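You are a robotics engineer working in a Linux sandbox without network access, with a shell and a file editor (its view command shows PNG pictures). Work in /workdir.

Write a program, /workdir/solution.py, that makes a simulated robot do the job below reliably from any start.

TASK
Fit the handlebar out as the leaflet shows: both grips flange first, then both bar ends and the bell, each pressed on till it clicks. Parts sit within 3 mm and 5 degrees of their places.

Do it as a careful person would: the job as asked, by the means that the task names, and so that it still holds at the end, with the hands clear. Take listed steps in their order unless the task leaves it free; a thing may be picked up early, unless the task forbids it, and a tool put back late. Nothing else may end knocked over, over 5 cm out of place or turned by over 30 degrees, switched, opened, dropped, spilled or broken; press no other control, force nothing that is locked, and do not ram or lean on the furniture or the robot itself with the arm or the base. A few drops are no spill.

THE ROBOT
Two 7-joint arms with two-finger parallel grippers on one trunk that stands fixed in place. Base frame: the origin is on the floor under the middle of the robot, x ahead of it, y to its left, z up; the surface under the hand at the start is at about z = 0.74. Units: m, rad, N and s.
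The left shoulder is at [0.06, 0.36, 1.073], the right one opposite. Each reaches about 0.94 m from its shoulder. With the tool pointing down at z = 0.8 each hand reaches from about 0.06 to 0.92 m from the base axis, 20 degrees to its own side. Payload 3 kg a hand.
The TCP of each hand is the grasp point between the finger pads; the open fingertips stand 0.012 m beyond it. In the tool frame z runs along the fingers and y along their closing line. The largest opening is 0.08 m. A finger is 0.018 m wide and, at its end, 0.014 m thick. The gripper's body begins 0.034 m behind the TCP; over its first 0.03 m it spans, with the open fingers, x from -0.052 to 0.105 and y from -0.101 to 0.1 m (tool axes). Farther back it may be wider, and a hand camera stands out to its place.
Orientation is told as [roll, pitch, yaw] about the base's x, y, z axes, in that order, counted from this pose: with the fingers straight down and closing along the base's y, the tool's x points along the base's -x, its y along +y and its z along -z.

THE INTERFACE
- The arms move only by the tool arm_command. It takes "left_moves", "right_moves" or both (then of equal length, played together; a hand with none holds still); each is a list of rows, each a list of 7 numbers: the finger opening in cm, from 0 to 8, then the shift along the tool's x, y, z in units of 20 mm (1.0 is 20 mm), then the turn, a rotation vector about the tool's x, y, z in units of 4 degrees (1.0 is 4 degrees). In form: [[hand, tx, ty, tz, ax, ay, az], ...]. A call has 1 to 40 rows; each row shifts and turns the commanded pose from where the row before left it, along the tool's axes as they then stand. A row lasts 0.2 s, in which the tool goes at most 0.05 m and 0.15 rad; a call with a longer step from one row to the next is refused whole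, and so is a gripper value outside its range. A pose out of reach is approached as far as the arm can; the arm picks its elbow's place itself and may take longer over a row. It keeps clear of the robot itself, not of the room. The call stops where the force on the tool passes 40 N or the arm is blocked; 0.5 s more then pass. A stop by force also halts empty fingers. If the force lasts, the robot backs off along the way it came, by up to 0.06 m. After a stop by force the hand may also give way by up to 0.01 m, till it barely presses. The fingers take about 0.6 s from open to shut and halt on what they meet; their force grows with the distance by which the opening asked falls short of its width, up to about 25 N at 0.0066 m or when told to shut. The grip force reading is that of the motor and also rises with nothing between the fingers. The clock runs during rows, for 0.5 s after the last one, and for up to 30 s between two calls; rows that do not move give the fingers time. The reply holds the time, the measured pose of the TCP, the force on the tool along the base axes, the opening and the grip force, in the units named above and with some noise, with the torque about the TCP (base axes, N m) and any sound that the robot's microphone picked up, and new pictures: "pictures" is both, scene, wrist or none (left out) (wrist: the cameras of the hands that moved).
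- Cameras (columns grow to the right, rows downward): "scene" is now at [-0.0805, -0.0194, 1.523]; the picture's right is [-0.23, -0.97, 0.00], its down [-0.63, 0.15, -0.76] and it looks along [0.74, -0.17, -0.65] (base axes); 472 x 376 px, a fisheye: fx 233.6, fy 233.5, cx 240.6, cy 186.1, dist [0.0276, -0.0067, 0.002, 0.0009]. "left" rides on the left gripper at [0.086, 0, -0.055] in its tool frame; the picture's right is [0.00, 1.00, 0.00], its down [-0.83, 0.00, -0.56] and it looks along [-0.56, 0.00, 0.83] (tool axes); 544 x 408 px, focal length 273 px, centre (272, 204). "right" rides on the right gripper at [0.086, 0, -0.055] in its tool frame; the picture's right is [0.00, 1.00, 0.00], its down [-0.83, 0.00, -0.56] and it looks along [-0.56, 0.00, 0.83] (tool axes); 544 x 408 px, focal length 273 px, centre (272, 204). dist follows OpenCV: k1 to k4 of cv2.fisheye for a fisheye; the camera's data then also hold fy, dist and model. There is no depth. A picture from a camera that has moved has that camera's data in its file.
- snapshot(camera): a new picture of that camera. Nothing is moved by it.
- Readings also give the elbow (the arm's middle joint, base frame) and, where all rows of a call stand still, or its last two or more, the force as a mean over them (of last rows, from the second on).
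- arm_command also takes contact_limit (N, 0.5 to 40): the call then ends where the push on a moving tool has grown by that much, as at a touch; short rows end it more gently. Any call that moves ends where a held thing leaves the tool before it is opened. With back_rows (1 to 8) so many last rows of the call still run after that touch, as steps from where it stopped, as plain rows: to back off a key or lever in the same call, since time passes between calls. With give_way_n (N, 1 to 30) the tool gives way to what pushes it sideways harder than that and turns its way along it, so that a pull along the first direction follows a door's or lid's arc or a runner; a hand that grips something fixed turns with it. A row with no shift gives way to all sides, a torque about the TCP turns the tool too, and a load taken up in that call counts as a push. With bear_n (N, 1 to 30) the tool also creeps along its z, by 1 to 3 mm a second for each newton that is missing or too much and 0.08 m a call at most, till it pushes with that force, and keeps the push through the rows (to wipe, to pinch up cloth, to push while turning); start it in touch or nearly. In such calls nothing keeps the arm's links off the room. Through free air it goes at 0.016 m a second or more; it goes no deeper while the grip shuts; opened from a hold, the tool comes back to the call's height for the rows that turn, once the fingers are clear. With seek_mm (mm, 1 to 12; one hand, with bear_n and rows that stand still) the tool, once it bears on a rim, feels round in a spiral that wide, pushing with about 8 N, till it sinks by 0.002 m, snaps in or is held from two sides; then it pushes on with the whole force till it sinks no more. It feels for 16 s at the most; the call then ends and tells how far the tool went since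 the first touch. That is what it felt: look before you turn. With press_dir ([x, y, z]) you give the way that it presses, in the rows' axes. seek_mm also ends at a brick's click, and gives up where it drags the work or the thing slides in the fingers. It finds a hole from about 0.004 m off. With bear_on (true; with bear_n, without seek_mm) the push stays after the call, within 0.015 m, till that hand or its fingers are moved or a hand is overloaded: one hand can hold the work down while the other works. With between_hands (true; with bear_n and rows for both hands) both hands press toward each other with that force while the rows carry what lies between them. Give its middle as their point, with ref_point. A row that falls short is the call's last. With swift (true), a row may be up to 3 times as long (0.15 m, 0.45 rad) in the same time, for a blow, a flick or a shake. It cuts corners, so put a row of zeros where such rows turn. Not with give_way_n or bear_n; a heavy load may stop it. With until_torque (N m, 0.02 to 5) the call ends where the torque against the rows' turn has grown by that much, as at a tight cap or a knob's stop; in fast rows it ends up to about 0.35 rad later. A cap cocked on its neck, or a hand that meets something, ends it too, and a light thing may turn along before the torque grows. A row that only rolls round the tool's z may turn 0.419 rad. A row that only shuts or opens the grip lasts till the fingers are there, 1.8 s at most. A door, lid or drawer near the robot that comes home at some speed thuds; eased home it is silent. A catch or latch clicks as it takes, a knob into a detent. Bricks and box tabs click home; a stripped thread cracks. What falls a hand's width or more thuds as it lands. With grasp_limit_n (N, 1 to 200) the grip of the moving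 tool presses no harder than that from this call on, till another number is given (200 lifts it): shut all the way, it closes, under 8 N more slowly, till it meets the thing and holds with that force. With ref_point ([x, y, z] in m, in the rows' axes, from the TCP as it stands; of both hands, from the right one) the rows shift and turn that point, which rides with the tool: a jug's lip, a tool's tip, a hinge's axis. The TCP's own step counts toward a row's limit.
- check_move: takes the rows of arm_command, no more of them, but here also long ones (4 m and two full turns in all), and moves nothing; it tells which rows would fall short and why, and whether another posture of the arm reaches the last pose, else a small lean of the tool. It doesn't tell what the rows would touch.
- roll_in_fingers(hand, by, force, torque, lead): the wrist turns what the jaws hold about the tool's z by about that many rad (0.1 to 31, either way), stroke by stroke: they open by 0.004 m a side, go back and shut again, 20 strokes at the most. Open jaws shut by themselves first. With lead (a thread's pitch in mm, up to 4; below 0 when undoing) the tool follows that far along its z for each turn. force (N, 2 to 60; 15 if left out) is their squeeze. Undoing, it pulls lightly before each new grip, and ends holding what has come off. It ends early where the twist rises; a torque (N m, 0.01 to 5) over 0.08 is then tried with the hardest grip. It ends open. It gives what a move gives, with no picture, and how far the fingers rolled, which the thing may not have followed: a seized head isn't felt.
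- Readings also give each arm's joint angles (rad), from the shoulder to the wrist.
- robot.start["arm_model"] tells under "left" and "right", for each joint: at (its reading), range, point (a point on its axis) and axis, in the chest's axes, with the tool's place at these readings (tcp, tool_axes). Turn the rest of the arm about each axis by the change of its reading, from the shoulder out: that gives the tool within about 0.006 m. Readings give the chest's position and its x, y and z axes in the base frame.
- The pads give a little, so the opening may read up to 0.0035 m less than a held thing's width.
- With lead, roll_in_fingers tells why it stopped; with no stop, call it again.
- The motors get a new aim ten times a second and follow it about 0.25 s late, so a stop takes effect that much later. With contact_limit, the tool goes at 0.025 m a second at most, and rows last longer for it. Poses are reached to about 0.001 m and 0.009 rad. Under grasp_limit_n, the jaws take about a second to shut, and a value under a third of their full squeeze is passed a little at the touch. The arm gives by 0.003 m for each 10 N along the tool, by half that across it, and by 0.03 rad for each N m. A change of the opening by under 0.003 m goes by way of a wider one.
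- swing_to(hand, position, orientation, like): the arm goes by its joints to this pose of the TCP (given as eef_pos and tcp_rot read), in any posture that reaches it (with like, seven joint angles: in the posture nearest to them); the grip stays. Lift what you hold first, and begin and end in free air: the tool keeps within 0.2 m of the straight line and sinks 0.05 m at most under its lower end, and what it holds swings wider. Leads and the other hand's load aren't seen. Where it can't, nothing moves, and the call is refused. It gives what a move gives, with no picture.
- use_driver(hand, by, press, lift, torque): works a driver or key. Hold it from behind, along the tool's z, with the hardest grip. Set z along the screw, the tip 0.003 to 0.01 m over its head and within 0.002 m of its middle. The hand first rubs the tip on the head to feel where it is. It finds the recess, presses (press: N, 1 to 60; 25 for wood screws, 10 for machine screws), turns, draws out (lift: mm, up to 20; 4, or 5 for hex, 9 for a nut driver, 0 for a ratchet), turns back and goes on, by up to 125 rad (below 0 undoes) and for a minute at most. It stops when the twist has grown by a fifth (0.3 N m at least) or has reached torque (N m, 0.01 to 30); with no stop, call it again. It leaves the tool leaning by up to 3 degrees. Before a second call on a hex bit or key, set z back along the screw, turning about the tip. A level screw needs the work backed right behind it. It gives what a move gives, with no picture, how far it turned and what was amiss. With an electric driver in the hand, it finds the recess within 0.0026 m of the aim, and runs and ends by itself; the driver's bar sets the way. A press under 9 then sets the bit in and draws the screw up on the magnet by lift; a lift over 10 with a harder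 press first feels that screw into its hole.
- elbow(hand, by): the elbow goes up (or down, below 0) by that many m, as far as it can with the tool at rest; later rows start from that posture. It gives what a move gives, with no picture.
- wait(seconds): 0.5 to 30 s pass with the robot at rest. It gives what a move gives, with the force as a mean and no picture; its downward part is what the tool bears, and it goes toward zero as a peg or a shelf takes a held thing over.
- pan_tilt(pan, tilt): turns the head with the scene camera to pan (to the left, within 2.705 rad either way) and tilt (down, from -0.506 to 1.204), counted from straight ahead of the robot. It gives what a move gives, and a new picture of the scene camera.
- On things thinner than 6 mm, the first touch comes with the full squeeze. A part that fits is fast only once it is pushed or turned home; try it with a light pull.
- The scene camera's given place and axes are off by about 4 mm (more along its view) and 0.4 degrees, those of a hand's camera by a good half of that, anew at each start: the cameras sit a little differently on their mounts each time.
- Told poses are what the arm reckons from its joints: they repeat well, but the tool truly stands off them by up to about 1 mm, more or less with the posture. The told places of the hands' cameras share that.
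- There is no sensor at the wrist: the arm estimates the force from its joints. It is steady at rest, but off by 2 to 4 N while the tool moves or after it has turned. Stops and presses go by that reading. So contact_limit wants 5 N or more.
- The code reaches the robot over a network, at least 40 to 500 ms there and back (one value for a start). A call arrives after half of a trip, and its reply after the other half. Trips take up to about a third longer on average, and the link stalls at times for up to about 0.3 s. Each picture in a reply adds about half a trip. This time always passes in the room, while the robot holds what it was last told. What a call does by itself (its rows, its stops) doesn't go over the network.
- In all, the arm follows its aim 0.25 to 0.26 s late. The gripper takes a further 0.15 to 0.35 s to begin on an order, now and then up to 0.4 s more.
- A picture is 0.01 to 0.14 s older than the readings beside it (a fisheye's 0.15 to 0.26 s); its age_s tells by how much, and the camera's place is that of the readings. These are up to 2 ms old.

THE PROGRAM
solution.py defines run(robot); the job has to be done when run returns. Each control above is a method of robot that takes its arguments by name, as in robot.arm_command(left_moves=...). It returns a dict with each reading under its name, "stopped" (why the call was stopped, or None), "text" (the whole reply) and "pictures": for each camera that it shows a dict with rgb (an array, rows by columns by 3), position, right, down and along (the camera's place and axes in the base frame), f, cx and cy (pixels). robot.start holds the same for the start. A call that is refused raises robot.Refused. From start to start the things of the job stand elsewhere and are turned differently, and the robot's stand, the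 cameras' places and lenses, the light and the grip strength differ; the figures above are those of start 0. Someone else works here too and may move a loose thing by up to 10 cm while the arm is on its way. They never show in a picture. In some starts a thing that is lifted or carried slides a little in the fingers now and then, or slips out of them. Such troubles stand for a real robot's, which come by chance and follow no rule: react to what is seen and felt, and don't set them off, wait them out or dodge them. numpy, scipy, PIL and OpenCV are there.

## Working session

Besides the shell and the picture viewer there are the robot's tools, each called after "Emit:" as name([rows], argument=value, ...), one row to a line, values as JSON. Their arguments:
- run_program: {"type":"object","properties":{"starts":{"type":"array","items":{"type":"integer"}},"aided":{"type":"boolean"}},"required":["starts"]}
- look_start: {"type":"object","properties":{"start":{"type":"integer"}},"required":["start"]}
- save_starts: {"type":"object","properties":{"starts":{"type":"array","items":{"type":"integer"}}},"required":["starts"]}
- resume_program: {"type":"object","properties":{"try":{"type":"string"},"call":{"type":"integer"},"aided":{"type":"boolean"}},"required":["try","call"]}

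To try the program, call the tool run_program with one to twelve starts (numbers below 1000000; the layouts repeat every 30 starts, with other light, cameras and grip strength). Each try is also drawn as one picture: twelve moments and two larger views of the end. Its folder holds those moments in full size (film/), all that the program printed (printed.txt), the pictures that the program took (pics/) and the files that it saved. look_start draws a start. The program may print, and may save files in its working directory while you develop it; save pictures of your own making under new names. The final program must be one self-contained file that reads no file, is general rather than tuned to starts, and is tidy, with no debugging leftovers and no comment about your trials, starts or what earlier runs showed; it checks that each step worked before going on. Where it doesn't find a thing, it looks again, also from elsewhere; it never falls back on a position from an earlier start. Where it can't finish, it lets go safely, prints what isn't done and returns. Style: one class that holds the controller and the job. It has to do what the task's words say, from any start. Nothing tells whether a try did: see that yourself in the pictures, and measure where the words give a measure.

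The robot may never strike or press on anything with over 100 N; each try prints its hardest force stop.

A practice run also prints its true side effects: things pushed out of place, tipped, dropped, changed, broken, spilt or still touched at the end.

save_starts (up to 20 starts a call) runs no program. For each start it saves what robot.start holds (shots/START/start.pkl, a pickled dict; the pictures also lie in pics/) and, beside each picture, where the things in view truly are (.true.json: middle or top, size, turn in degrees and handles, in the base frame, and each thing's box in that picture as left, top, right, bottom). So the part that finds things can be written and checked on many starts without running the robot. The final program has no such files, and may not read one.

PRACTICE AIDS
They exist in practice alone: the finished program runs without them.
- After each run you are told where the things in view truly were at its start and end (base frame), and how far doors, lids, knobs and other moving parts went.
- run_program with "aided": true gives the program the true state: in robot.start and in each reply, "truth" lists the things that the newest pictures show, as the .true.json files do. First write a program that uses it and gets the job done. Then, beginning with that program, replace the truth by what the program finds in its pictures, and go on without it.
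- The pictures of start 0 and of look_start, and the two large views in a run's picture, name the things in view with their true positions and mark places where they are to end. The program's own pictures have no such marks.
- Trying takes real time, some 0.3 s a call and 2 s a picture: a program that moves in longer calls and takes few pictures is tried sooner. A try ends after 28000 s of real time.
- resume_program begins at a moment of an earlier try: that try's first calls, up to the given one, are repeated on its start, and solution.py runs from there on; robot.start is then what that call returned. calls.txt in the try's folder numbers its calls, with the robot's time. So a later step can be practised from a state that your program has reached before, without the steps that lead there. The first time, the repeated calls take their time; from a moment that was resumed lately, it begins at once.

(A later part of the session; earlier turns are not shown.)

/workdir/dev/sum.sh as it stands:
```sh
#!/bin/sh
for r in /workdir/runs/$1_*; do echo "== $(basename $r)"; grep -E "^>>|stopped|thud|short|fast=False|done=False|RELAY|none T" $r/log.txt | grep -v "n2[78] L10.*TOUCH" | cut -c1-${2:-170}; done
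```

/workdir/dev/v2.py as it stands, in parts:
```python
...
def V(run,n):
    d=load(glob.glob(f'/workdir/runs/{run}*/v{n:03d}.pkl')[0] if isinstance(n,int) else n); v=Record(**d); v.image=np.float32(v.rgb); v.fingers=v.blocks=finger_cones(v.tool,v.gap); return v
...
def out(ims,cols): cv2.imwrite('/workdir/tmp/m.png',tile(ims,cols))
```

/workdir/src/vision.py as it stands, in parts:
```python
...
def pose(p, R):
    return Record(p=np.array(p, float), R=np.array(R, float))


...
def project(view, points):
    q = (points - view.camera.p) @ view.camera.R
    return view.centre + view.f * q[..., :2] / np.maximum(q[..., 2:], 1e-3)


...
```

```bash
cd /workdir; sed -n 331,620p src/job.py; cat src/shim.py; cat dev/v2.py dev/ed.py
```

```text
    def see_held(self, hand, view):
        """Updates the pose of the part in the fingers; gives how far its tip was off from where it was thought."""
        part, before = hand.part, chain(view.tool, hand.held)
        fit = refine(part.model, before, [view], (0.005, 0.1))
        if fit.score < 0.6:
            guesses = [chain(view.tool, chain(pose([0, 0, 0], turn(pitch * DEGREE * Y)), hand.held))
                       for pitch in range(-40, 41, 4)]
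            fit = locate(part.model, guesses, view, 15 * MM, 1.5 * MM, view.tool.R.T[[0, 2]], (0.005, 0.1))
        if fit.score < 0.5:
            raise Setback(f'the {part.name} is not seen clearly in the fingers')
        hand.held = chain(inverse(view.tool), fit)
        view.blocks = np.vstack([view.fingers, cones(part.model, fit)])
        return np.linalg.norm(fit.p - before.p + part.tip * (fit.R - before.R)[:, 2])

    def see_bar(self, views):
        """Updates the pose of the bar, which has some play in its socket."""
        model, foot, upright = self.assembly(), self.bar.p - STEM * self.bar.R[:, 2], frame(Z, self.bar.R[:, 0])
        turns = [upright @ turn(np.array([tilt, 0, yaw]) * DEGREE)
                 for tilt, yaw in product(np.arange(-3, 3.1, 0.75), (-1.5, 0, 1.5))]
        guesses = [pose(foot + STEM * R[:, 2], R) for R in turns]
        spread = (0.005, 0.03)
        fit = best_fit(model, [self.bar] + [locate(model, guesses, view, 9 * MM, 1.5 * MM, spread=spread)
                                            for view in views], views, spread)
        if fit.score < 0.5:
            raise Setback('the handlebar is not seen clearly')
        self.bar = fit

    def sight(self, hand, place, tool):
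        """Views of a site from both sides, with the hand over it and turned as it is for the press."""
        part, seat = place.part, chain(self.bar, place.seat)
        focus = seat.p + (part.tip - part.travel + 35 * MM) * seat.R[:, 2]
        for side, look in ((-1, self.look_from), (1, self.look)):
            over = focus - frame(-Z, tool.R[:, 0]) @ [25 * MM, side * 55 * MM, 0]
            yield look(hand, within_reach(hand.side, pose([*over[:2], tool.p[2] + 48 * MM], tool.R), 0.7, 20))

    def inspect(self, place):
        """Looks at a site and notes whether it is done; gives the pose of the part that is on it, if one is."""
        part, views = place.part, list(self.sight(place.hand, place, place.tool))
        seat = chain(self.bar, place.seat)
        guesses = [shifted(seat, -back * seat.R[:, 2]) for back in np.arange(0, part.travel, 6 * MM)]
        for view in views:
            view.blocks = np.vstack([view.fingers, cones(self.assembly(), self.bar)])
        starts = [seat] + [locate(part.model, guesses, view, 9 * MM, 1.5 * MM) for view in views]
        fit = best_fit(part.model, starts, views, (0.005, 0.1))
        off, place.done = chain(inverse(seat), fit), place.fast
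        if fit.score < 0.42 or np.linalg.norm(off.p[:2]) > 9 * MM or angle(off.R[:, 2], Z) > 10 * DEGREE:
            return None
        for view in views:
            view.blocks = np.vstack([view.fingers, cones(part.model, fit)])
        self.see_bar(views)
        off = chain(inverse(chain(self.bar, place.seat)), fit)
        place.done &= np.linalg.norm(off.p) < 3 * MM and angle(off.R[:, 2], Z) < 5 * DEGREE
        fit.part = part
        return fit

    # Planning

    def board(self):
        """The frame on the board under the bar's foot, with its x away from the robot."""
        foot = self.bar.p - STEM * self.bar.R[:, 2]
        return pose([*foot[:2], self.floor], frame(Z, self.bar.R[:, 0] * np.sign(self.bar.R[0, 0])))

    def obstacles(self, without=None):
        board = self.board()
        return np.vstack([surface(self.assembly(), self.bar), *self.bumps,
                          *(board.p + block(*fixture) @ board.R.T for fixture in FIXTURES),
                          *(surface(other.part.model, other) for other in self.loose if other is not without)])

    def best_tool(self, hand, target, held, opening, obstacles, floor, run_up=0.0):
        """The easiest tool pose, and its cost, at which the part is on the target and the hand is clear."""
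        best, least = None, np.inf
        options = [(max(awkwardness(hand.side, at) for at in (tool, shifted(tool, -run_up * target.R[:, 2]))), tool)
                   for tool in tools_round(target, held) if tool.R[2, 2] < -0.6]
        for cost, tool in sorted(options, key=lambda option: option[0]):
            if cost >= least:
                break
            cost += crowding(clearance(tool, opening, obstacles, floor))
            if cost < least:
                best, least = tool, cost
        return best, least

    def grasps(self, thing, holds):
        """The ways to take hold of a part where it lies, the easiest first."""
        part, around, found = thing.part, self.obstacles(thing), []
        floor = min(self.floor, thing.p[2] - underside(part, thing.R[:, 2]))
        for hand, hold, pitch in product(self.hands, holds, np.arange(-180, 180, 10) * DEGREE):
            R = turn(pitch * Y)
            held = pose(PAD * Z - hold * MM * R[:, 2], R)
            grasp, cost = self.best_tool(hand, thing, held, part.width + 12 * MM, around, floor)
            if grasp:
                found.append(Record(hand=hand, held=held, grasp=grasp, cost=cost + abs(hold - holds[0]) / 20))
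        return sorted(found, key=lambda plan: plan.cost)

    def lay_tool(self, hand, part, held, axis, obstacles):
        """The tool pose, and its cost, that lays a held part on a free spot with its z as near to axis as can be."""
        spots = [self.bar.p + [x, y, 0] for x, y in product((-0.15, -0.11), (0, -0.04, 0.04, -0.08, 0.08))]
        spot = max(spots, key=lambda at: min(np.linalg.norm((obstacles - at)[:, :2], axis=1).min(), 0.08))
        options = []
        for yaw, lean in product(np.arange(0, 360, 15) * DEGREE, np.arange(-49, 50, 7) * DEGREE):
            R = turn(yaw * Z) @ DOWN @ turn(lean * Y)
            z = R @ held.R[:, 2]
            tool = pose([*(spot - part.middle * z)[:2], self.floor + underside(part, z)] - R @ held.p, R)
            options.append((awkwardness(hand.side, tool) + angle(z, axis) / (3 * DEGREE), tool))
        for cost, tool in sorted(options, key=lambda option: option[0]):
            if cost < np.inf and clearance(tool, part.width + 20 * MM, obstacles, self.floor) > 0:
                return tool, cost
        return None, np.inf

    def plan(self, thing, place):
        """The grasp that best serves to press a part on; failing that, the one to lay it down handier with."""
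        part, seat, around = place.part, chain(self.bar, place.seat), self.obstacles(thing)
        for direct in (True, False):
            plans = self.grasps(thing, part.holds if direct else part.holds + part.spare_holds)[:40]
            for plan in plans:
                if direct:
                    plan.tool, more = self.best_tool(plan.hand, seat, plan.held, part.width + 12 * MM, around,
                                                     self.floor, part.travel)
                else:
                    plan.tool, more = self.lay_tool(plan.hand, part, plan.held, seat.R[:, 2], around)
                plan.direct, plan.cost = direct, plan.cost + more
            for plan in sorted(plans, key=lambda plan: plan.cost)[:12]:
                lifted = self.aloft(plan.grasp)
                if plan.tool and self.reaches(plan.hand, lifted, plan.grasp, lifted, plan.tool):
                    return plan
        raise Setback(f'there is no way to take hold of the {part.name}')

    # The steps of the job

    def approach(self, thing, place):
        """Brings a hand over a part and looks again; gives the plan, the part's pose and the view."""
        part = place.part
        for _ in range(3):
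            plan = self.plan(thing, place)
            plan.hand.opening = 0.08
            view = self.look_from(plan.hand, backed(plan.grasp, 45 * MM))
            view.blocks = np.vstack([view.fingers, cones(self.assembly(), self.bar)])
            others = resting_poses(part, thing.p + part.middle * thing.R[:, 2], self.floor)
            fit = max((locate_lying(part, guesses, view, 9 * MM, 1.5 * MM) for guesses in ([thing], others)),
                      key=lambda fit: fit.score - 0.05 * (angle(fit.R[:, 2], thing.R[:, 2]) > 8 * DEGREE))
            if fit.score < 0.5:
                break
            turned = angle(fit.R[:, 2], thing.R[:, 2])
            thing.p, thing.R = fit.p, fit.R
            if turned < 8 * DEGREE:
                return plan, view
        raise Setback(f'the {part.name} does not lie as it did')

    def take(self, thing, place):
        """Shuts a hand on a part; gives the plan for it."""
        plan, view = self.approach(thing, place)
        hand, part = plan.hand, place.part
        grasp = tool_for(thing, plan.held, plan.grasp.R[:, 1])
        hand.opening = part.width + 12 * MM
        self.move(hand, backed(grasp, 32 * MM), rest=2)
        if not self.feel(hand, grasp):
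            self.bumps.append(hand.aim.p + np.outer((-1, 1), hand.aim.R[:, 1]) * (hand.opening / 2 + 7 * MM)
                              + 14 * MM * hand.aim.R[:, 2])
            raise Setback(f'the hand met something beside the {part.name}')
        close = self.look(hand)
        close.blocks = np.vstack([close.fingers, cones(self.assembly(), self.bar)])
        fit = refine(part.model, thing, [view, close], (0.005, 0.1))
        if refine(part.model, fit, [close], (0.002, 0.03), (3, 2, 1.5)).score < 0.45:
            raise Setback(f'the {part.name} is not between the fingers')
        self.settle(hand, tool_for(fit, plan.held, grasp.R[:, 1]))
        self.set_fingers(hand, 0.0)
        if abs(self.gap(hand) - part.width + 1.5 * MM) > 4 * MM:
            raise Setback(f'the fingers did not shut on the {part.name}')
        hand.part, hand.held, hand.docked = part, chain(inverse(self.tool(hand)), fit), True
        self.loose = [other for other in self.loose if other is not thing]
        return plan

    def lift(self, hand):
        if not self.feel(hand, backed(hand.aim, 20 * MM), limit=10):
            raise Setback(f'the {hand.part.name} does not come free')
        hand.docked = False

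    def line_up(self, hand, place, closing):
        """Sights the site and brings the held part to just short of it."""
        part, views = hand.part, []
        for view in self.sight(hand, place, tool_for(chain(self.bar, place.seat), hand.held, closing)):
            self.see_held(hand, view)
            views.append(view)
        self.see_bar(views)
        seat = chain(self.bar, place.seat)
        short = -(part.travel + 7 * MM) * seat.R[:, 2]
        start = shifted(tool_for(seat, hand.held, closing), short)
        self.move(hand, pose([*start.p[:2], hand.aim.p[2]], start.R), stride=0.02)
        for _ in range(4):
            self.settle(hand, shifted(tool_for(seat, hand.held, closing), short))
            if self.see_held(hand, self.look(hand)) < 0.7 * MM:
                return
        raise Setback(f'the {part.name} does not stay put in the fingers')

    def press(self, hand, place):
        """Pushes the held part along its axis till it clicks, or else draws it off; tells whether it is fast."""
        part, seat = hand.part, chain(self.bar, place.seat)
        axis = seat.R[:, 2]

        def to_go():
            return (seat.p - chain(self.tool(hand), hand.held).p) @ axis

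        home = shifted(hand.aim, to_go() * axis)
        place.hand, place.tool, hand.docked, self.clicked = hand, home, True, False
        if to_go() < part.travel or self.feel(hand, shifted(home, (5 * MM - part.travel) * axis), 1.5 * MM, 9):
            self.feel(hand, shifted(home, -3 * MM * axis), limit=10)
            for _ in range(30):
                if self.clicked or self.resistance(hand, axis) > (PRESS if to_go() < 9 * MM else 10) or to_go() < -0.012:
                    break
                self.move(hand, shifted(hand.aim, 1.5 * MM * axis), rest=2)
        place.fast = self.clicked or not self.feel(hand, shifted(home, -(part.travel + 7 * MM) * axis), limit=12)
        hand.docked = place.fast
        return place.fast

    def lay_down(self, hand, tool):
        """Lowers what the hand holds till it rests on the board, and lets go of it."""
        self.travel(hand, backed(tool, 30 * MM))
        self.feel(hand, backed(tool, -10 * MM), 2 * MM, 6)
        self.let_go(hand)

    def let_go(self, hand):
        """Opens the hand and draws it back; a part that is not on the bar is noted as lying below."""
        if hand.part and not hand.docked:
            below = pose([*hand.aim.p[:2], self.floor + hand.part.width / 2], hand.aim.R @ hand.held.R)
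            self.loose.append(Record(p=below.p, R=below.R, part=hand.part, score=1.0))
        hand.part, hand.docked = None, False
        self.move(hand, self.tool(hand))
        self.set_fingers(hand, min(self.gap(hand) + 20 * MM, 0.08))
        self.move(hand, backed(hand.aim, 40 * MM), stride=0.01)

    def free_hands(self, place):
        """Safely lets go of whatever a hand still holds."""
        for hand in self.hands:
            if hand.part and not hand.docked and self.gap(hand) > 5 * MM:
                axis = chain(self.bar, place.seat).R[:, 2]
                tool, _ = self.lay_tool(hand, hand.part, hand.held, axis, self.obstacles())
                self.lay_down(hand, tool)
            elif hand.opening == 0:
                self.let_go(hand)

    def attempt(self, place):
        """Takes the work at a site one stage further from how things stand."""
        self.free_hands(place)
        on_site = self.inspect(place) if place.tool else None
        if place.done:
            return
        plan = self.take(on_site or self.find(place), place)
        hand = plan.hand
        if on_site and self.press(hand, place):
            return
        if not on_site:
            self.lift(hand)
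        if not plan.direct:
            self.lay_down(hand, plan.tool)
            return
        for _ in range(3):
            self.line_up(hand, place, plan.tool.R[:, 1])
            if self.press(hand, place):
                return
        raise Setback('it did not click')

    def complete(self, place):
        for _ in range(12):
            try:
                self.attempt(place)
            except Setback as setback:
                print(f'{place.name}: {setback}')
            if place.done:
                return
        self.free_hands(place)
        raise Setback(f'giving up on the {place.name}')

    def run(self):
        try:
            views = [self.calibrate_camera(hand) for hand in self.hands]
            self.find_bar(views)
            self.survey(views)
            for place in self.sites:
                self.complete(place)
        except Setback as setback:
            print(setback)
        for hand in self.hands:
            self.park(hand)
        print('not done:', [place.name for place in self.sites if not place.done])


def run(robot):
    Fitter(robot).run()


# ---- development shim
import pickle, time, traceback, sys
np.set_printoptions(precision=1, suppress=True, linewidth=220)
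_print = print
_log = open('log.txt', 'w')
def log(*a): _print(*a, file=_log, flush=True)
def print(*a): _print(*[str(x)[:110] for x in a]); log('>>', *a)
def fmt(a):
    z = a.R[:, 2]
    return f"{a.p*1000} t{angle(z,Z)/DEGREE:.1f} y{np.arctan2(z[1],z[0])/DEGREE:.1f}" + (f" s{a.score:.2f}" if hasattr(a, 'score') else '')
class Spy:
    def __init__(s, robot): s._r = robot; s.start = robot.start; s.Refused = robot.Refused; s.n = 0; s.truth = robot.start.get('truth', [])
    def __getattr__(s, k):
        f = getattr(s._r, k)
        def call(**a):
            r = f(**a); s.n += 1
            if r.get('pictures'): s.truth = r.get('truth', [])
            if k == 'check_move':
                if 'short' in r['text']: log(f'#{s.n} check', r['text'][:150])
                return r
            hs = [h for h in ('left', 'right') if h + '_moves' in a or a.get('hand') == h]
            ex = [l for l in r['text'].split('\n') if not l.startswith(('left_', 'right_', 'chest', 'head ', 'time_s', 'pictures', 'left joints allow', 'right joints allow', 'stops so far'))]
            for h in hs:
                log(f"#{s.n} t{r['time_s']:.0f} {h[0]} n{len(a.get(h+'_moves',[]))}{' L%g'%a['contact_limit'] if 'contact_limit' in a else ''}{' pic' if r.get('pictures') else ''}", np.array(r[h + '_eef_pos']) * 1000, np.degrees(r[h + '_tcp_rot']), 'F', r[h + '_wrist_force'], f"g{r[h+'_finger_gap']*1000:.1f}", (r['stopped'] or '').replace("the force on the tool changed by as much as was asked; the commanded pose now lies on the row's line, as far along as the tool got", 'TOUCH'), [e for e in ex if not e.startswith('stopped')] or '')
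            return r
        return call
def traced(name, show):
    f = getattr(Fitter, name)
    def g(self, *a, **k):
        t = time.process_time()
        try: r = f(self, *a, **k)
        except Setback as e:
            if not hasattr(e, 'told'): e.told = 1; log(f'  !! {name}: {e}')
            raise
        m = show(self, r, *a)
        if m is not None: log(f'  = {name} ({time.process_time()-t:.1f}s)', m)
        return r
    setattr(Fitter, name, g)
def tr(self, *names):
    return ' | '.join(f"{t['name'].split()[-1]} {np.array(t['centre'])*1000} t{t['tilt']}" for t in self.robot.truth if any(n in t['name'] for n in names))
def keep(self, v, hand):
    pickle.dump(dict(rgb=v.image.astype(np.uint8), camera=v.camera, f=v.f, centre=v.centre, tool=v.tool, gap=self.gap(hand), hand=hand.name, bar=self.bar, held=hand.held if hand.part else None,
                     part=hand.part and hand.part.name, done=[p.done for p in self.sites], floor=self.floor, truth=self.robot.truth), open(f'v{self.robot.n:03d}.pkl', 'wb'))
traced('view', lambda s, r, hand: keep(s, r, hand))
traced('find_bar', lambda s, r, *a: f'{s.bar.p*1000} {Rotation.from_matrix(s.bar.R).as_rotvec(degrees=True)} s{s.bar.score:.2f}')
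traced('see_bar', lambda s, r, *a: f'{s.bar.p*1000} {Rotation.from_matrix(s.bar.R).as_rotvec(degrees=True)} s{s.bar.score:.2f} T {tr(s,"silver")}')
traced('survey', lambda s, r, *a: '; '.join(f'{t.part.name} {fmt(t)}' for t in s.loose))
traced('sightings', lambda s, r, part, v: f'{part.name}: ' + '; '.join(fmt(t) for t in r) + ' T ' + tr(s, part.name))
traced('find', lambda s, r, *a: fmt(r))
traced('plan', lambda s, r, *a: r and f'{r.hand.name} {"" if r.direct else "RELAY"} held {fmt(r.held)} cost {r.cost:.2f} grasp {fmt(r.grasp)} yaw {heading(r.hand.side,r.grasp)[0]/DEGREE:.0f} tool {fmt(r.tool)} yaw {heading(r.hand.side,r.tool)[0]/DEGREE:.0f}')
traced('see_held', lambda s, r, hand, v: f'{r*1000:.1f} {fmt(hand.held)} s{_last[0].score:.2f} world {fmt(chain(v.tool,hand.held))} T {tr(s,hand.part.name)}')
traced('inspect', lambda s, r, p: f'{p.name} done={p.done} ' + (f'{fmt(r)} off {fmt(chain(inverse(chain(s.bar,p.seat)),r))}' if r else 'none') + ' T ' + tr(s, p.part.name))
traced('press', lambda s, r, h, p: f'{p.name} fast={r} clicked={s.clicked}')
traced('approach', lambda s, r, t, p: fmt(t))
traced('take', lambda s, r, t, p: fmt(r.hand.held))
traced('lay_down', lambda s, r, *a: '')
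_refine, _last = refine, [None]
def refine(*a, **k):
    _last[0] = _refine(*a, **k); return _last[0]
def run(robot):
    Fitter(Spy(robot)).run()
import sys,os,glob,types
_src=open('/workdir/src/vision.py').read()+open('/workdir/src/job.py').read()
exec(compile(_src,'sol','exec'))
_t=open('/workdir/dev/v1.py').read().split('\n',2)[2]
exec(_t)
PARTS={p.name:p for p in(GRIP,BAR_END,BELL)}
def V(run,n):
    d=load(glob.glob(f'/workdir/runs/{run}*/v{n:03d}.pkl')[0] if isinstance(n,int) else n); v=Record(**d); v.image=np.float32(v.rgb); v.fingers=v.blocks=finger_cones(v.tool,v.gap); return v
def fmt(a):
    z=a.R[:,2]; return f"{(a.p*1000).round(1)} t{angle(z,Z)/DEGREE:.1f} y{np.arctan2(z[1],z[0])/DEGREE:.1f}"+(f" s{a.score:.2f}" if hasattr(a,'score') else '')
def fitter(v):
    st=load('/workdir/shots/0/start.pkl'); F=Fitter(Record(start=st)); F.bar=v.bar; F.floor=v.floor
    for p,d in zip(F.sites,v.done): p.done=d
    return F
def out(ims,cols): cv2.imwrite('/workdir/tmp/m.png',tile(ims,cols))
class Ed:
    def __init__(s,f): s.f='/workdir/src/'+f; s.t=open(s.f).read()
    def rep(s,a,b):
        assert s.t.count(a)==1,(s.t.count(a),a); s.t=s.t.replace(a,b)
    def span(s,start,end,new):
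        a=s.t.index(start); b=s.t.index(end,a); s.t=s.t[:a]+new+s.t[b:]
    def save(s): open(s.f,'w').write(s.t)
v,j=Ed('vision.py'),Ed('job.py')
```

```bash
cd /workdir; dev/sum.sh 015 150; cat dev/v1.py
```

```text
== 015_start10
>> left bar end: the bar end is not seen clearly in the fingers
#75 t181 r n20 L6 [ 472.9 -110.7  769.3] [ 0.3  0.1 90.2] F [0.2, 1.5, -0.6] g30.4 stopped in row 17 (right hand): TOUCH 
#76 t182 r n5 L6 [ 472.9 -110.7  769.3] [ 0.3  0.1 90.2] F [-0.2, 0.6, 1.9] g30.4 stopped in row 3 (right hand): TOUCH 
>> left bar end: the bar end is not seen clearly in the fingers
#99 t241 r n20 L6 [ 473.3 -110.4  773.4] [ 0.3  6.9 89.7] F [0.9, -0.6, -0.6] g30.1 stopped in row 17 (right hand): TOUCH 
#100 t242 r n5 L6 [ 473.4 -110.5  773.4] [ 0.3  6.9 89.7] F [0.6, 0.7, 0.1] g30.1 stopped in row 3 (right hand): TOUCH 
>> not done: []
== 015_start14
  = inspect (3.4s) left bar end done=False [674.9 192.  882.4] t89.4 y-90.5 s0.47 off [4.9 3.5 2.2] t0.7 y6.0 T end [678. 190. 877.] t91 | end [ 536. 
#115 t229 l n12 L12 [677.3 199.4 878.7] [ 10.   -0.4 -91. ] F [-0.8, -1.7, -0.3] g30.2 stopped in row 8 (left hand): TOUCH 
#116 t231 l n8 L12 [677.7 204.5 879.4] [ 10.   -0.4 -90.7] F [-0.9, 4.4, 0.6] g30.2 stopped in row 4 (left hand): TOUCH 
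  = press (0.1s) left bar end fast=False clicked=False
>> not done: []
== 015_start18
#134 t292 r n11 pic [721.7 -90.9 958.1] [  0.5  10.4 139.9] F [1.5, -1.5, -1.1] g0.0 stopped in row 11 (right hand): the held thing left the tool; the
>> bell: the bell has slipped out of the fingers
#149 t332 r n23 pic [681.8 -46.1 953.4] [ 0.1 -9.4 12.6] F [2.8, -2.0, -1.1] g0.0 stopped in row 14 (right hand): the held thing left the tool; the co
>> bell: the bell has slipped out of the fingers
>> bell: no bell is to be seen
>> bell: no bell is to be seen
>> bell: no bell is to be seen
>> bell: no bell is to be seen
>> bell: no bell is to be seen
>> bell: no bell is to be seen
>> bell: no bell is to be seen
>> bell: no bell is to be seen
>> bell: no bell is to be seen
>> bell: no bell is to be seen
>> giving up on the bell
>> not done: ['bell']
== 015_start23
#133 t297 l n8 L8 [489.  274.5 766.5] [ -1.5  -7.  -47.1] F [0.2, 0.8, 1.9] g52.0 stopped in row 8 (left hand): TOUCH 
#134 t298 l n2 L8 [488.9 274.8 766.5] [ -1.5  -7.  -47. ] F [-0.3, -2.2, 2.6] g52.0 stopped in row 2 (left hand): TOUCH 
>> bell: the hand met something beside the bell
>> bell: the bell does not lie as it did
>> not done: []
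== 015_start25
#74 t159 l n3 L10 [777.2 119.6 877.3] [  0.   -0.5 -89.1] F [-0.1, 0.6, 1.0] g30.2 stopped in row 3 (left hand): TOUCH 
>> not done: []
== 015_start26
>> not done: []
== 015_start3
>> bell: the bell does not lie as it did
>> not done: []
== 015_start4
#39 t91 r n5 L10 [ 635.6 -269.9  777.5] [  0.1 -10.   90.1] F [0.3, 0.4, 0.2] g30.4 stopped in row 3 (right hand): TOUCH 
#40 t92 r n6 L10 [ 635.6 -269.9  777.5] [  0.  -10.   90.1] F [0.7, -0.1, 0.5] g30.4 stopped in row 3 (right hand): TOUCH 
>> right grip: the grip does not come free
>> not done: []
== 015_start5
#101 t232 r n3 L10 [ 626.3 -257.4  879.8] [ 0.2  0.1 89.3] F [1.3, 0.1, -0.7] g30.1 stopped in row 3 (right hand): TOUCH 
>> bell: the bell does not lie as it did
>> not done: []
== 015_start6
#48 t109 r n29 L10 [ 726.6 -289.2  880.7] [ 0.   1.3 89.4] F [1.5, -3.3, 1.7] g30.1 stopped in row 3 (right hand): TOUCH 
  = press (0.0s) right grip fast=False clicked=False
>> not done: []
== 015_start8
#13 t34 l n15 pic [600.7 243.3 948.5] [ -0.3   0.5 -89.8] F [-1.3, 0.4, -1.7] g0.0 stopped in row 10 (left hand): the held thing left the tool; the co
>> left grip: the grip has slipped out of the fingers
#53 t119 r n11 pic [624.3 -68.9 941.8] [ 0.1  0.6 89.3] F [1.6, 0.1, 0.5] g0.0 stopped in row 11 (right hand): the held thing left the tool; the comma
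>> right grip: the grip has slipped out of the fingers
>> not done: []
== 015_start9
#108 t216 r n3 L10 [ 624.5 -257.9  880. ] [ 0.   0.8 88.9] F [-0.5, -1.5, 3.6] g30.2 stopped in row 3 (right hand): TOUCH 
#136 t275 l n18 pic [633.9  75.5 958.7] [ -0.1 -19.  -69.7] F [3.2, -1.5, -2.1] g0.0 stopped in row 15 (left hand): the held thing left the tool; the 
>> bell: the bell has slipped out of the fingers
>> not done: []
import sys; sys.path.insert(0,'/workdir/src')
from vision import *
import pickle,json,time
np.set_printoptions(precision=2,suppress=True,linewidth=200)
load=lambda f:pickle.load(open(f,'rb'))
def toolof(st,h): return pose(st[h+'_eef_pos'],Rotation.from_euler('xyz',st[h+'_tcp_rot']).as_matrix()@DOWN)
def rawview(p): return Record(image=np.float32(p['rgb']),camera=pose(p['position'],np.array([p['right'],p['down'],p['along']]).T),f=p['f'],centre=np.array([p['cx'],p['cy']])-.5)
def mount(s,h):
    st=load(f'/workdir/shots/{s}/start.pkl'); v=rawview(st['pictures'][h]); told=v.camera; t=toolof(st,h)
    q=calibrate(v,t,st[h+'_finger_gap']); return Record(fix=chain(inverse(told),v.camera),tool=chain(inverse(told),t),q=q)
def mkview(p,m,gap=.08):
    v=rawview(p); v.tool=chain(v.camera,m.tool); v.camera=chain(v.camera,m.fix); v.blocks=finger_cones(v.tool,gap); return v
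def truths(s):
    T=[]
    for c in('scene','left','right'):
        for t in json.load(open(f'/workdir/shots/{s}/pics/000_{c}.true.json'))['things']:
            if not any(t['centre']==u['centre'] for u in T): T.append(t)
    return T
def tile(ims,cols):
    h=max(i.shape[0] for i in ims);w=max(i.shape[1] for i in ims)
    ims=[cv2.copyMakeBorder(i,0,h-i.shape[0],0,w-i.shape[1],cv2.BORDER_CONSTANT) for i in ims]
    while len(ims)%cols: ims.append(ims[0]*0)
    return np.vstack([np.hstack(ims[i:i+cols]) for i in range(0,len(ims),cols)])
def draw(fits,v,s=1.5,gam=.7,crop=False,text=''):
    im=(255*(v.image[:,:,::-1]/255)**gam).astype(np.uint8); lo=np.zeros(2,int)
    pts=[seen_outline(m,at,v,(1 if crop else 2)*MM) for m,at in fits]
    if crop and len(pts[0][0]):
        uv=project(v,pts[0][0]); lo=np.maximum(uv.min(0)-20,0).astype(int); hi=(uv.max(0)+20).astype(int); im=im[lo[1]:hi[1],lo[0]:hi[0]]; s=crop/max(im.shape[:2])
    im=cv2.resize(im,None,fx=s,fy=s,interpolation=cv2.INTER_CUBIC)
    for P,n in pts:
        if not len(P): continue
        uv=project(v,P); off,con=nearest_edges(v.image,uv,n,1.5)
        for q,o,c in zip((uv-lo+.5)*s,off,con): cv2.circle(im,tuple(q.astype(int)),1,(0,255,0) if abs(o)<.8 and c>4 else (255,0,255),-1)
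    cv2.putText(im,text,(4,14),0,.5,(0,255,255)); return im
```

```bash
cd /workdir; sed -n '/#120 /,/#165 /p' runs/015_start18/log.txt | cut -c1-260; ls runs/015_start18 | head -80 | tr '\n' ' '
```

```text
#120 t259 l n22 pic [668.8 -76.3 955.7] [ 0.  -0.2  0.1] F [4.6, 0.3, -1.7] g50.3  
  = sightings (0.6s) bell: [672.6 -81.2 744.9] t145.3 y-32.1 s0.78 T bell [665. -77. 768.] t0
  = find (0.6s) [672.6 -81.2 744.9] t145.3 y-32.1 s0.78
#121 t266 l n20 [ 400.3  398.7 1050.8] [-0.3 -0.3  0. ] F [5.0, -0.7, -2.8] g50.3  
  = plan (1.1s) right  held [ 7.   0.  15.1] t30.0 y0.0 cost 4.50 grasp [665.1 -77.4 759.3] t163.5 y29.3 yaw 122 tool [774.9 -64.5 910.1] t150.2 y69.7 yaw 70
#123 t272 r n27 pic [654.7 -85.2 800.6] [-16.3   1.1 122.1] F [2.4, 1.2, -1.5] g80.0  
  = plan (1.1s) right  held [-3.   0.  19.7] t10.0 y180.0 cost 2.56 grasp [664.4 -76.3 771.9] t170.4 y-46.8 yaw 130 tool [775.  -62.7 913.5] t169.7 y-40.9 yaw 140
#125 t278 r n16 pic [660.4 -72.2 813.5] [ -0.4   9.6 130. ] F [1.3, 0.9, -0.5] g80.0  
  = approach (3.3s) [665.  -76.7 750.8] t178.6 y-25.3 s0.78
#126 t280 r n3 [660.7 -73.4 799.1] [ -0.5  11.3 129.9] F [2.7, 0.6, -2.0] g52.0  
#127 t282 r n8 L8 [664.7 -77.9 767.9] [ -0.5  11.3 129.9] F [1.4, -0.6, 0.3] g52.0  
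#128 t283 r n1 pic [664.6 -77.8 767.9] [ -0.5  11.3 129.9] F [1.0, -0.4, 0.3] g52.0  
#129 t284 r n1 [665.3 -77.3 769.5] [ -0.4   9.4 129.9] F [-1.3, 0.4, 2.1] g52.0  
#130 t285 r n1 [664.4 -77.6 771.7] [ -0.4   9.4 129.9] F [-0.1, 0.2, 1.8] g52.0  
#131 t286 r n1 [664.4 -76.7 771.6] [ -0.4   9.4 129.9] F [-0.2, 0.3, 1.6] g52.0  
#132 t288 r n4 [664.4 -76.6 771.5] [ -0.4   9.4 129.9] F [0.1, 0.5, 1.6] g38.7  
  = take (3.4s) [-2.9 -0.3 19.1] t10.2 y-179.3
#133 t289 r n5 L10 [662.7 -74.5 790.8] [ -0.4   9.4 129.9] F [0.0, -0.7, -1.5] g38.7  
#134 t292 r n11 pic [721.7 -90.9 958.1] [  0.5  10.4 139.9] F [1.5, -1.5, -1.1] g0.0 stopped in row 11 (right hand): the held thing left the tool; the commanded pose is now the measured one ['heard: thud']
>> bell: the bell has slipped out of the fingers
#135 t293 r n1 [721.7 -90.9 958.1] [  0.4  10.4 139.9] F [1.8, -1.6, -1.0] g0.0  
#136 t295 r n4 [721.7 -90.9 958.1] [  0.4  10.4 139.9] F [1.4, -1.5, -1.6] g19.9  
#137 t297 r n4 [716.5 -85.9 998. ] [  0.4  10.4 139.9] F [1.4, -1.0, -0.8] g19.9  
#138 t302 r n22 [ 400.4 -400.  1049.4] [ 0.2  0.2 -0.2] F [-0.5, -2.1, -0.4] g19.9  
#139 t307 l n22 pic [698.4 -74.7 958.2] [ 0.  -0.3  0.1] F [5.2, -0.3, -2.3] g50.3  
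  = sightings (0.5s) bell: [679.6 -70.9 747.8] t178.2 y-35.1 s0.75 T bell [679. -71. 768.] t0
  = find (0.5s) [679.6 -70.9 747.8] t178.2 y-35.1 s0.75
#140 t313 l n20 [ 400.3  398.4 1050.6] [-0.3 -0.3  0.1] F [4.7, -0.5, -2.4] g50.3  
  = plan (1.1s) right  held [ 2.4  0.  16.8] t10.0 y0.0 cost 1.01 grasp [678.7 -70.3 764.7] t168.2 y-30.8 yaw -30 tool [775.3 -63.6 910.5] t170.3 y79.1 yaw 80
#142 t319 r n22 pic [671.5 -65.5 808.7] [  0.1 -11.6 -30.1] F [-3.0, -1.2, 0.2] g79.8  
  = approach (1.6s) [678.8 -70.5 752.1] t179.3 y-24.8 s0.75
#143 t321 r n3 [673.4 -67.3 800.7] [  0.2 -10.7 -30.1] F [-1.0, -0.9, -0.9] g51.7  
#144 t323 r n8 L8 [679.  -70.  769.7] [  0.2 -10.7 -30.1] F [-0.8, -0.7, 1.3] g51.7  
#145 t324 r n1 pic [679.  -70.1 769.3] [  0.2 -10.7 -30. ] F [-1.5, -0.7, 1.4] g51.7  
#146 t325 r n1 [679.2 -70.4 768.6] [  0.2  -8.9 -30.1] F [-1.9, 0.0, 0.7] g51.7  
#147 t327 r n4 [679.  -70.9 768.8] [  0.2  -8.9 -30. ] F [-2.2, -0.1, 0.3] g37.9  
  = take (1.7s) [ 3.2  0.1 16.8] t9.8 y-0.5
#148 t329 r n5 L10 [676.  -69.  788.7] [  0.2  -8.8 -30.1] F [-0.1, -0.8, 1.1] g37.9  
#149 t332 r n23 pic [681.8 -46.1 953.4] [ 0.1 -9.4 12.6] F [2.8, -2.0, -1.1] g0.0 stopped in row 14 (right hand): the held thing left the tool; the commanded pose is now the measured one ['heard: thud']
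>> bell: the bell has slipped out of the fingers
#150 t333 r n1 [681.6 -45.4 954. ] [ 0.1 -9.4 12.6] F [2.4, -1.2, 0.3] g0.0  
#151 t335 r n4 [681.6 -45.4 954. ] [ 0.1 -9.4 12.6] F [2.5, -1.2, 0.3] g19.9  
#152 t336 r n4 [675.1 -46.8 993.6] [ 0.1 -9.4 12.6] F [2.7, -0.5, -1.5] g19.9  
#153 t340 r n17 [ 399.2 -398.3 1050.4] [ 0.1 -0.3  0.2] F [1.8, -1.6, -0.7] g19.9  
#154 t345 l n21 pic [684.1 -47.5 957.2] [ 0.  -0.3  0.1] F [3.8, 0.0, -2.9] g50.3  
  = sightings (0.0s) bell:  T bell [632. -22. 768.] t180
#155 t348 l n10 pic [ 626.5   79.1 1081.8] [-0.1 -0.2  0.1] F [6.4, 0.2, -1.8] g50.3  
#156 t352 l n15 [ 401.1  397.7 1050.7] [-0.3 -0.3  0. ] F [5.0, -0.4, -2.1] g50.3  
#157 t355 r n12 pic [ 624.8 -318.1 1079.9] [-0.2  0.1  0.1] F [1.8, -1.0, -0.5] g19.9  
  = sightings (0.0s) grip:  T grip [776.  32. 877.] t90 | grip [ 775. -272.  877.] t90
  = sightings (0.0s) grip:  T grip [776.  32. 877.] t90 | grip [ 775. -272.  877.] t90
  = sightings (0.5s) bell:  T bell [632. -22. 768.] t180
  = sightings (0.5s) bell: [631.5 -19.2 779.4] t0.7 y153.0 s0.80 T bell [632. -22. 768.] t180
  = sightings (0.6s) bar end:  T end [776.  90. 877.] t91 | end [ 775. -330.  877.] t90
  = sightings (0.6s) bar end:  T end [776.  90. 877.] t91 | end [ 775. -330.  877.] t90
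  = survey (2.3s) bell [631.5 -19.2 779.4] t0.7 y153.0 s0.80
#158 t360 r n10 [ 399.3 -398.8 1050.5] [-0.1  0.   0.1] F [3.3, -0.7, 1.6] g19.9  
#159 t365 l n20 pic [633.2 -21.8 957.5] [ 0.  -0.2  0.1] F [4.4, 2.2, -2.8] g50.3  
  = sightings (0.5s) bell:  T bell [632. -22. 768.] t180
#160 t368 l n13 pic [ 496.   178.4 1082.1] [-0.1 -0.2  0.1] F [3.3, -0.5, -2.9] g50.3  
#161 t371 l n10 [ 401.2  397.9 1051.3] [-0.3 -0.3  0. ] F [5.1, -1.3, -1.2] g50.3  
#162 t373 r n7 pic [ 494.8 -417.8 1080.2] [-0.1  0.1  0.1] F [0.3, -0.4, -1.0] g19.9  
  = sightings (0.0s) grip:  T grip [776.  32. 877.] t90 | grip [ 775. -272.  877.] t90
  = sightings (0.0s) grip:  T grip [776.  32. 877.] t90 | grip [ 775. -272.  877.] t90
  = sightings (0.5s) bell: [631.1 -24.3 780.3] t1.0 y28.3 s0.80 T bell [632. -22. 768.] t180
  = sightings (0.5s) bell: [632.8 -17.2 778.6] t1.3 y-146.1 s0.78 T bell [632. -22. 768.] t180
  = sightings (0.6s) bar end: [627.  -20.9 776.4] t174.8 y-41.1 s0.56 T end [776.  90. 877.] t91 | end [ 775. -330.  877.] t90
  = sightings (0.7s) bar end: [ 498.2 -141.8  767.1] t92.4 y162.3 s0.56 T end [776.  90. 877.] t91 | end [ 775. -330.  877.] t90
  = survey (2.3s) bell [632.8 -17.2 778.6] t1.3 y-146.1 s0.78; bar end [627.  -20.9 776.4] t174.8 y-41.1 s0.56; bar end [ 498.2 -141.8  767.1] t92.4 y162.3 s0.56
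#163 t378 r n5 [ 399.5 -399.1 1049.9] [-0.1  0.   0. ] F [2.4, -1.4, 0.2] g19.9  
#164 t382 l n20 pic [634.7 -19.6 957.6] [  0.2  -0.3 -49.9] F [2.6, -0.6, -2.5] g50.3  
  = sightings (0.0s) bell:  T bell [632. -22. 768.] t180
#165 t385 l n12 pic [ 726.8  178.7 1082.9] [  0.1  -0.2 -89.7] F [0.2, -0.1, -0.7] g50.3  
calls.txt film film.png log.txt pics printed.txt solution.py v001.pkl v002.pkl v004.pkl v006.pkl v009.pkl v013.pkl v014.pkl v017.pkl v026.pkl v027.pkl v029.pkl v031.pkl v034.pkl v038.pkl v039.pkl v042.pkl v052.pkl v053.pkl v055.pkl v057.pkl v060.pkl v065.pkl v066.pkl v070.pkl v084.pkl v085.pkl v087.pkl v089.pkl v092.pkl v097.pkl v098.pkl v102.pkl v117.pkl v118.pkl v120.pkl v123.pkl v125.pkl v128.pkl v139.pkl v142.pkl v145.pkl v154.pkl v155.pkl v157.pkl v159.pkl v160.pkl v162.pkl v164.pkl v165.pkl v167.pkl v169.pkl v170.pkl v172.pkl v174.pkl v175.pkl v177.pkl v179.pkl v180.pkl v182.pkl v184.pkl v186.pkl v188.pkl v189.pkl v191.pkl v193.pkl v194.pkl v196.pkl v198.pkl v200.pkl v202.pkl v203.pkl v205.pkl v207.pkl 
```

```bash
cd /workdir; cat > tmp/a.py <<'E'
exec(open('/workdir/dev/v2.py').read())
ims=[]
for n in (154,155,157,159,162,164):
    v=V('015_start18',n)
    at=pose([.632,-.022,.7855],np.eye(3))
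    uv=project(v,at.p).astype(int)
    im=v.rgb[:,:,::-1]
    im=cv2.copyMakeBorder(im,70,70,70,70,0)[uv[1]:uv[1]+140,uv[0]:uv[0]+140]
    ims.append(cv2.resize(im,None,fx=3,fy=3,interpolation=cv2.INTER_CUBIC))
out(ims,3)
E
python tmp/a.py
```

```text
(no output)
```

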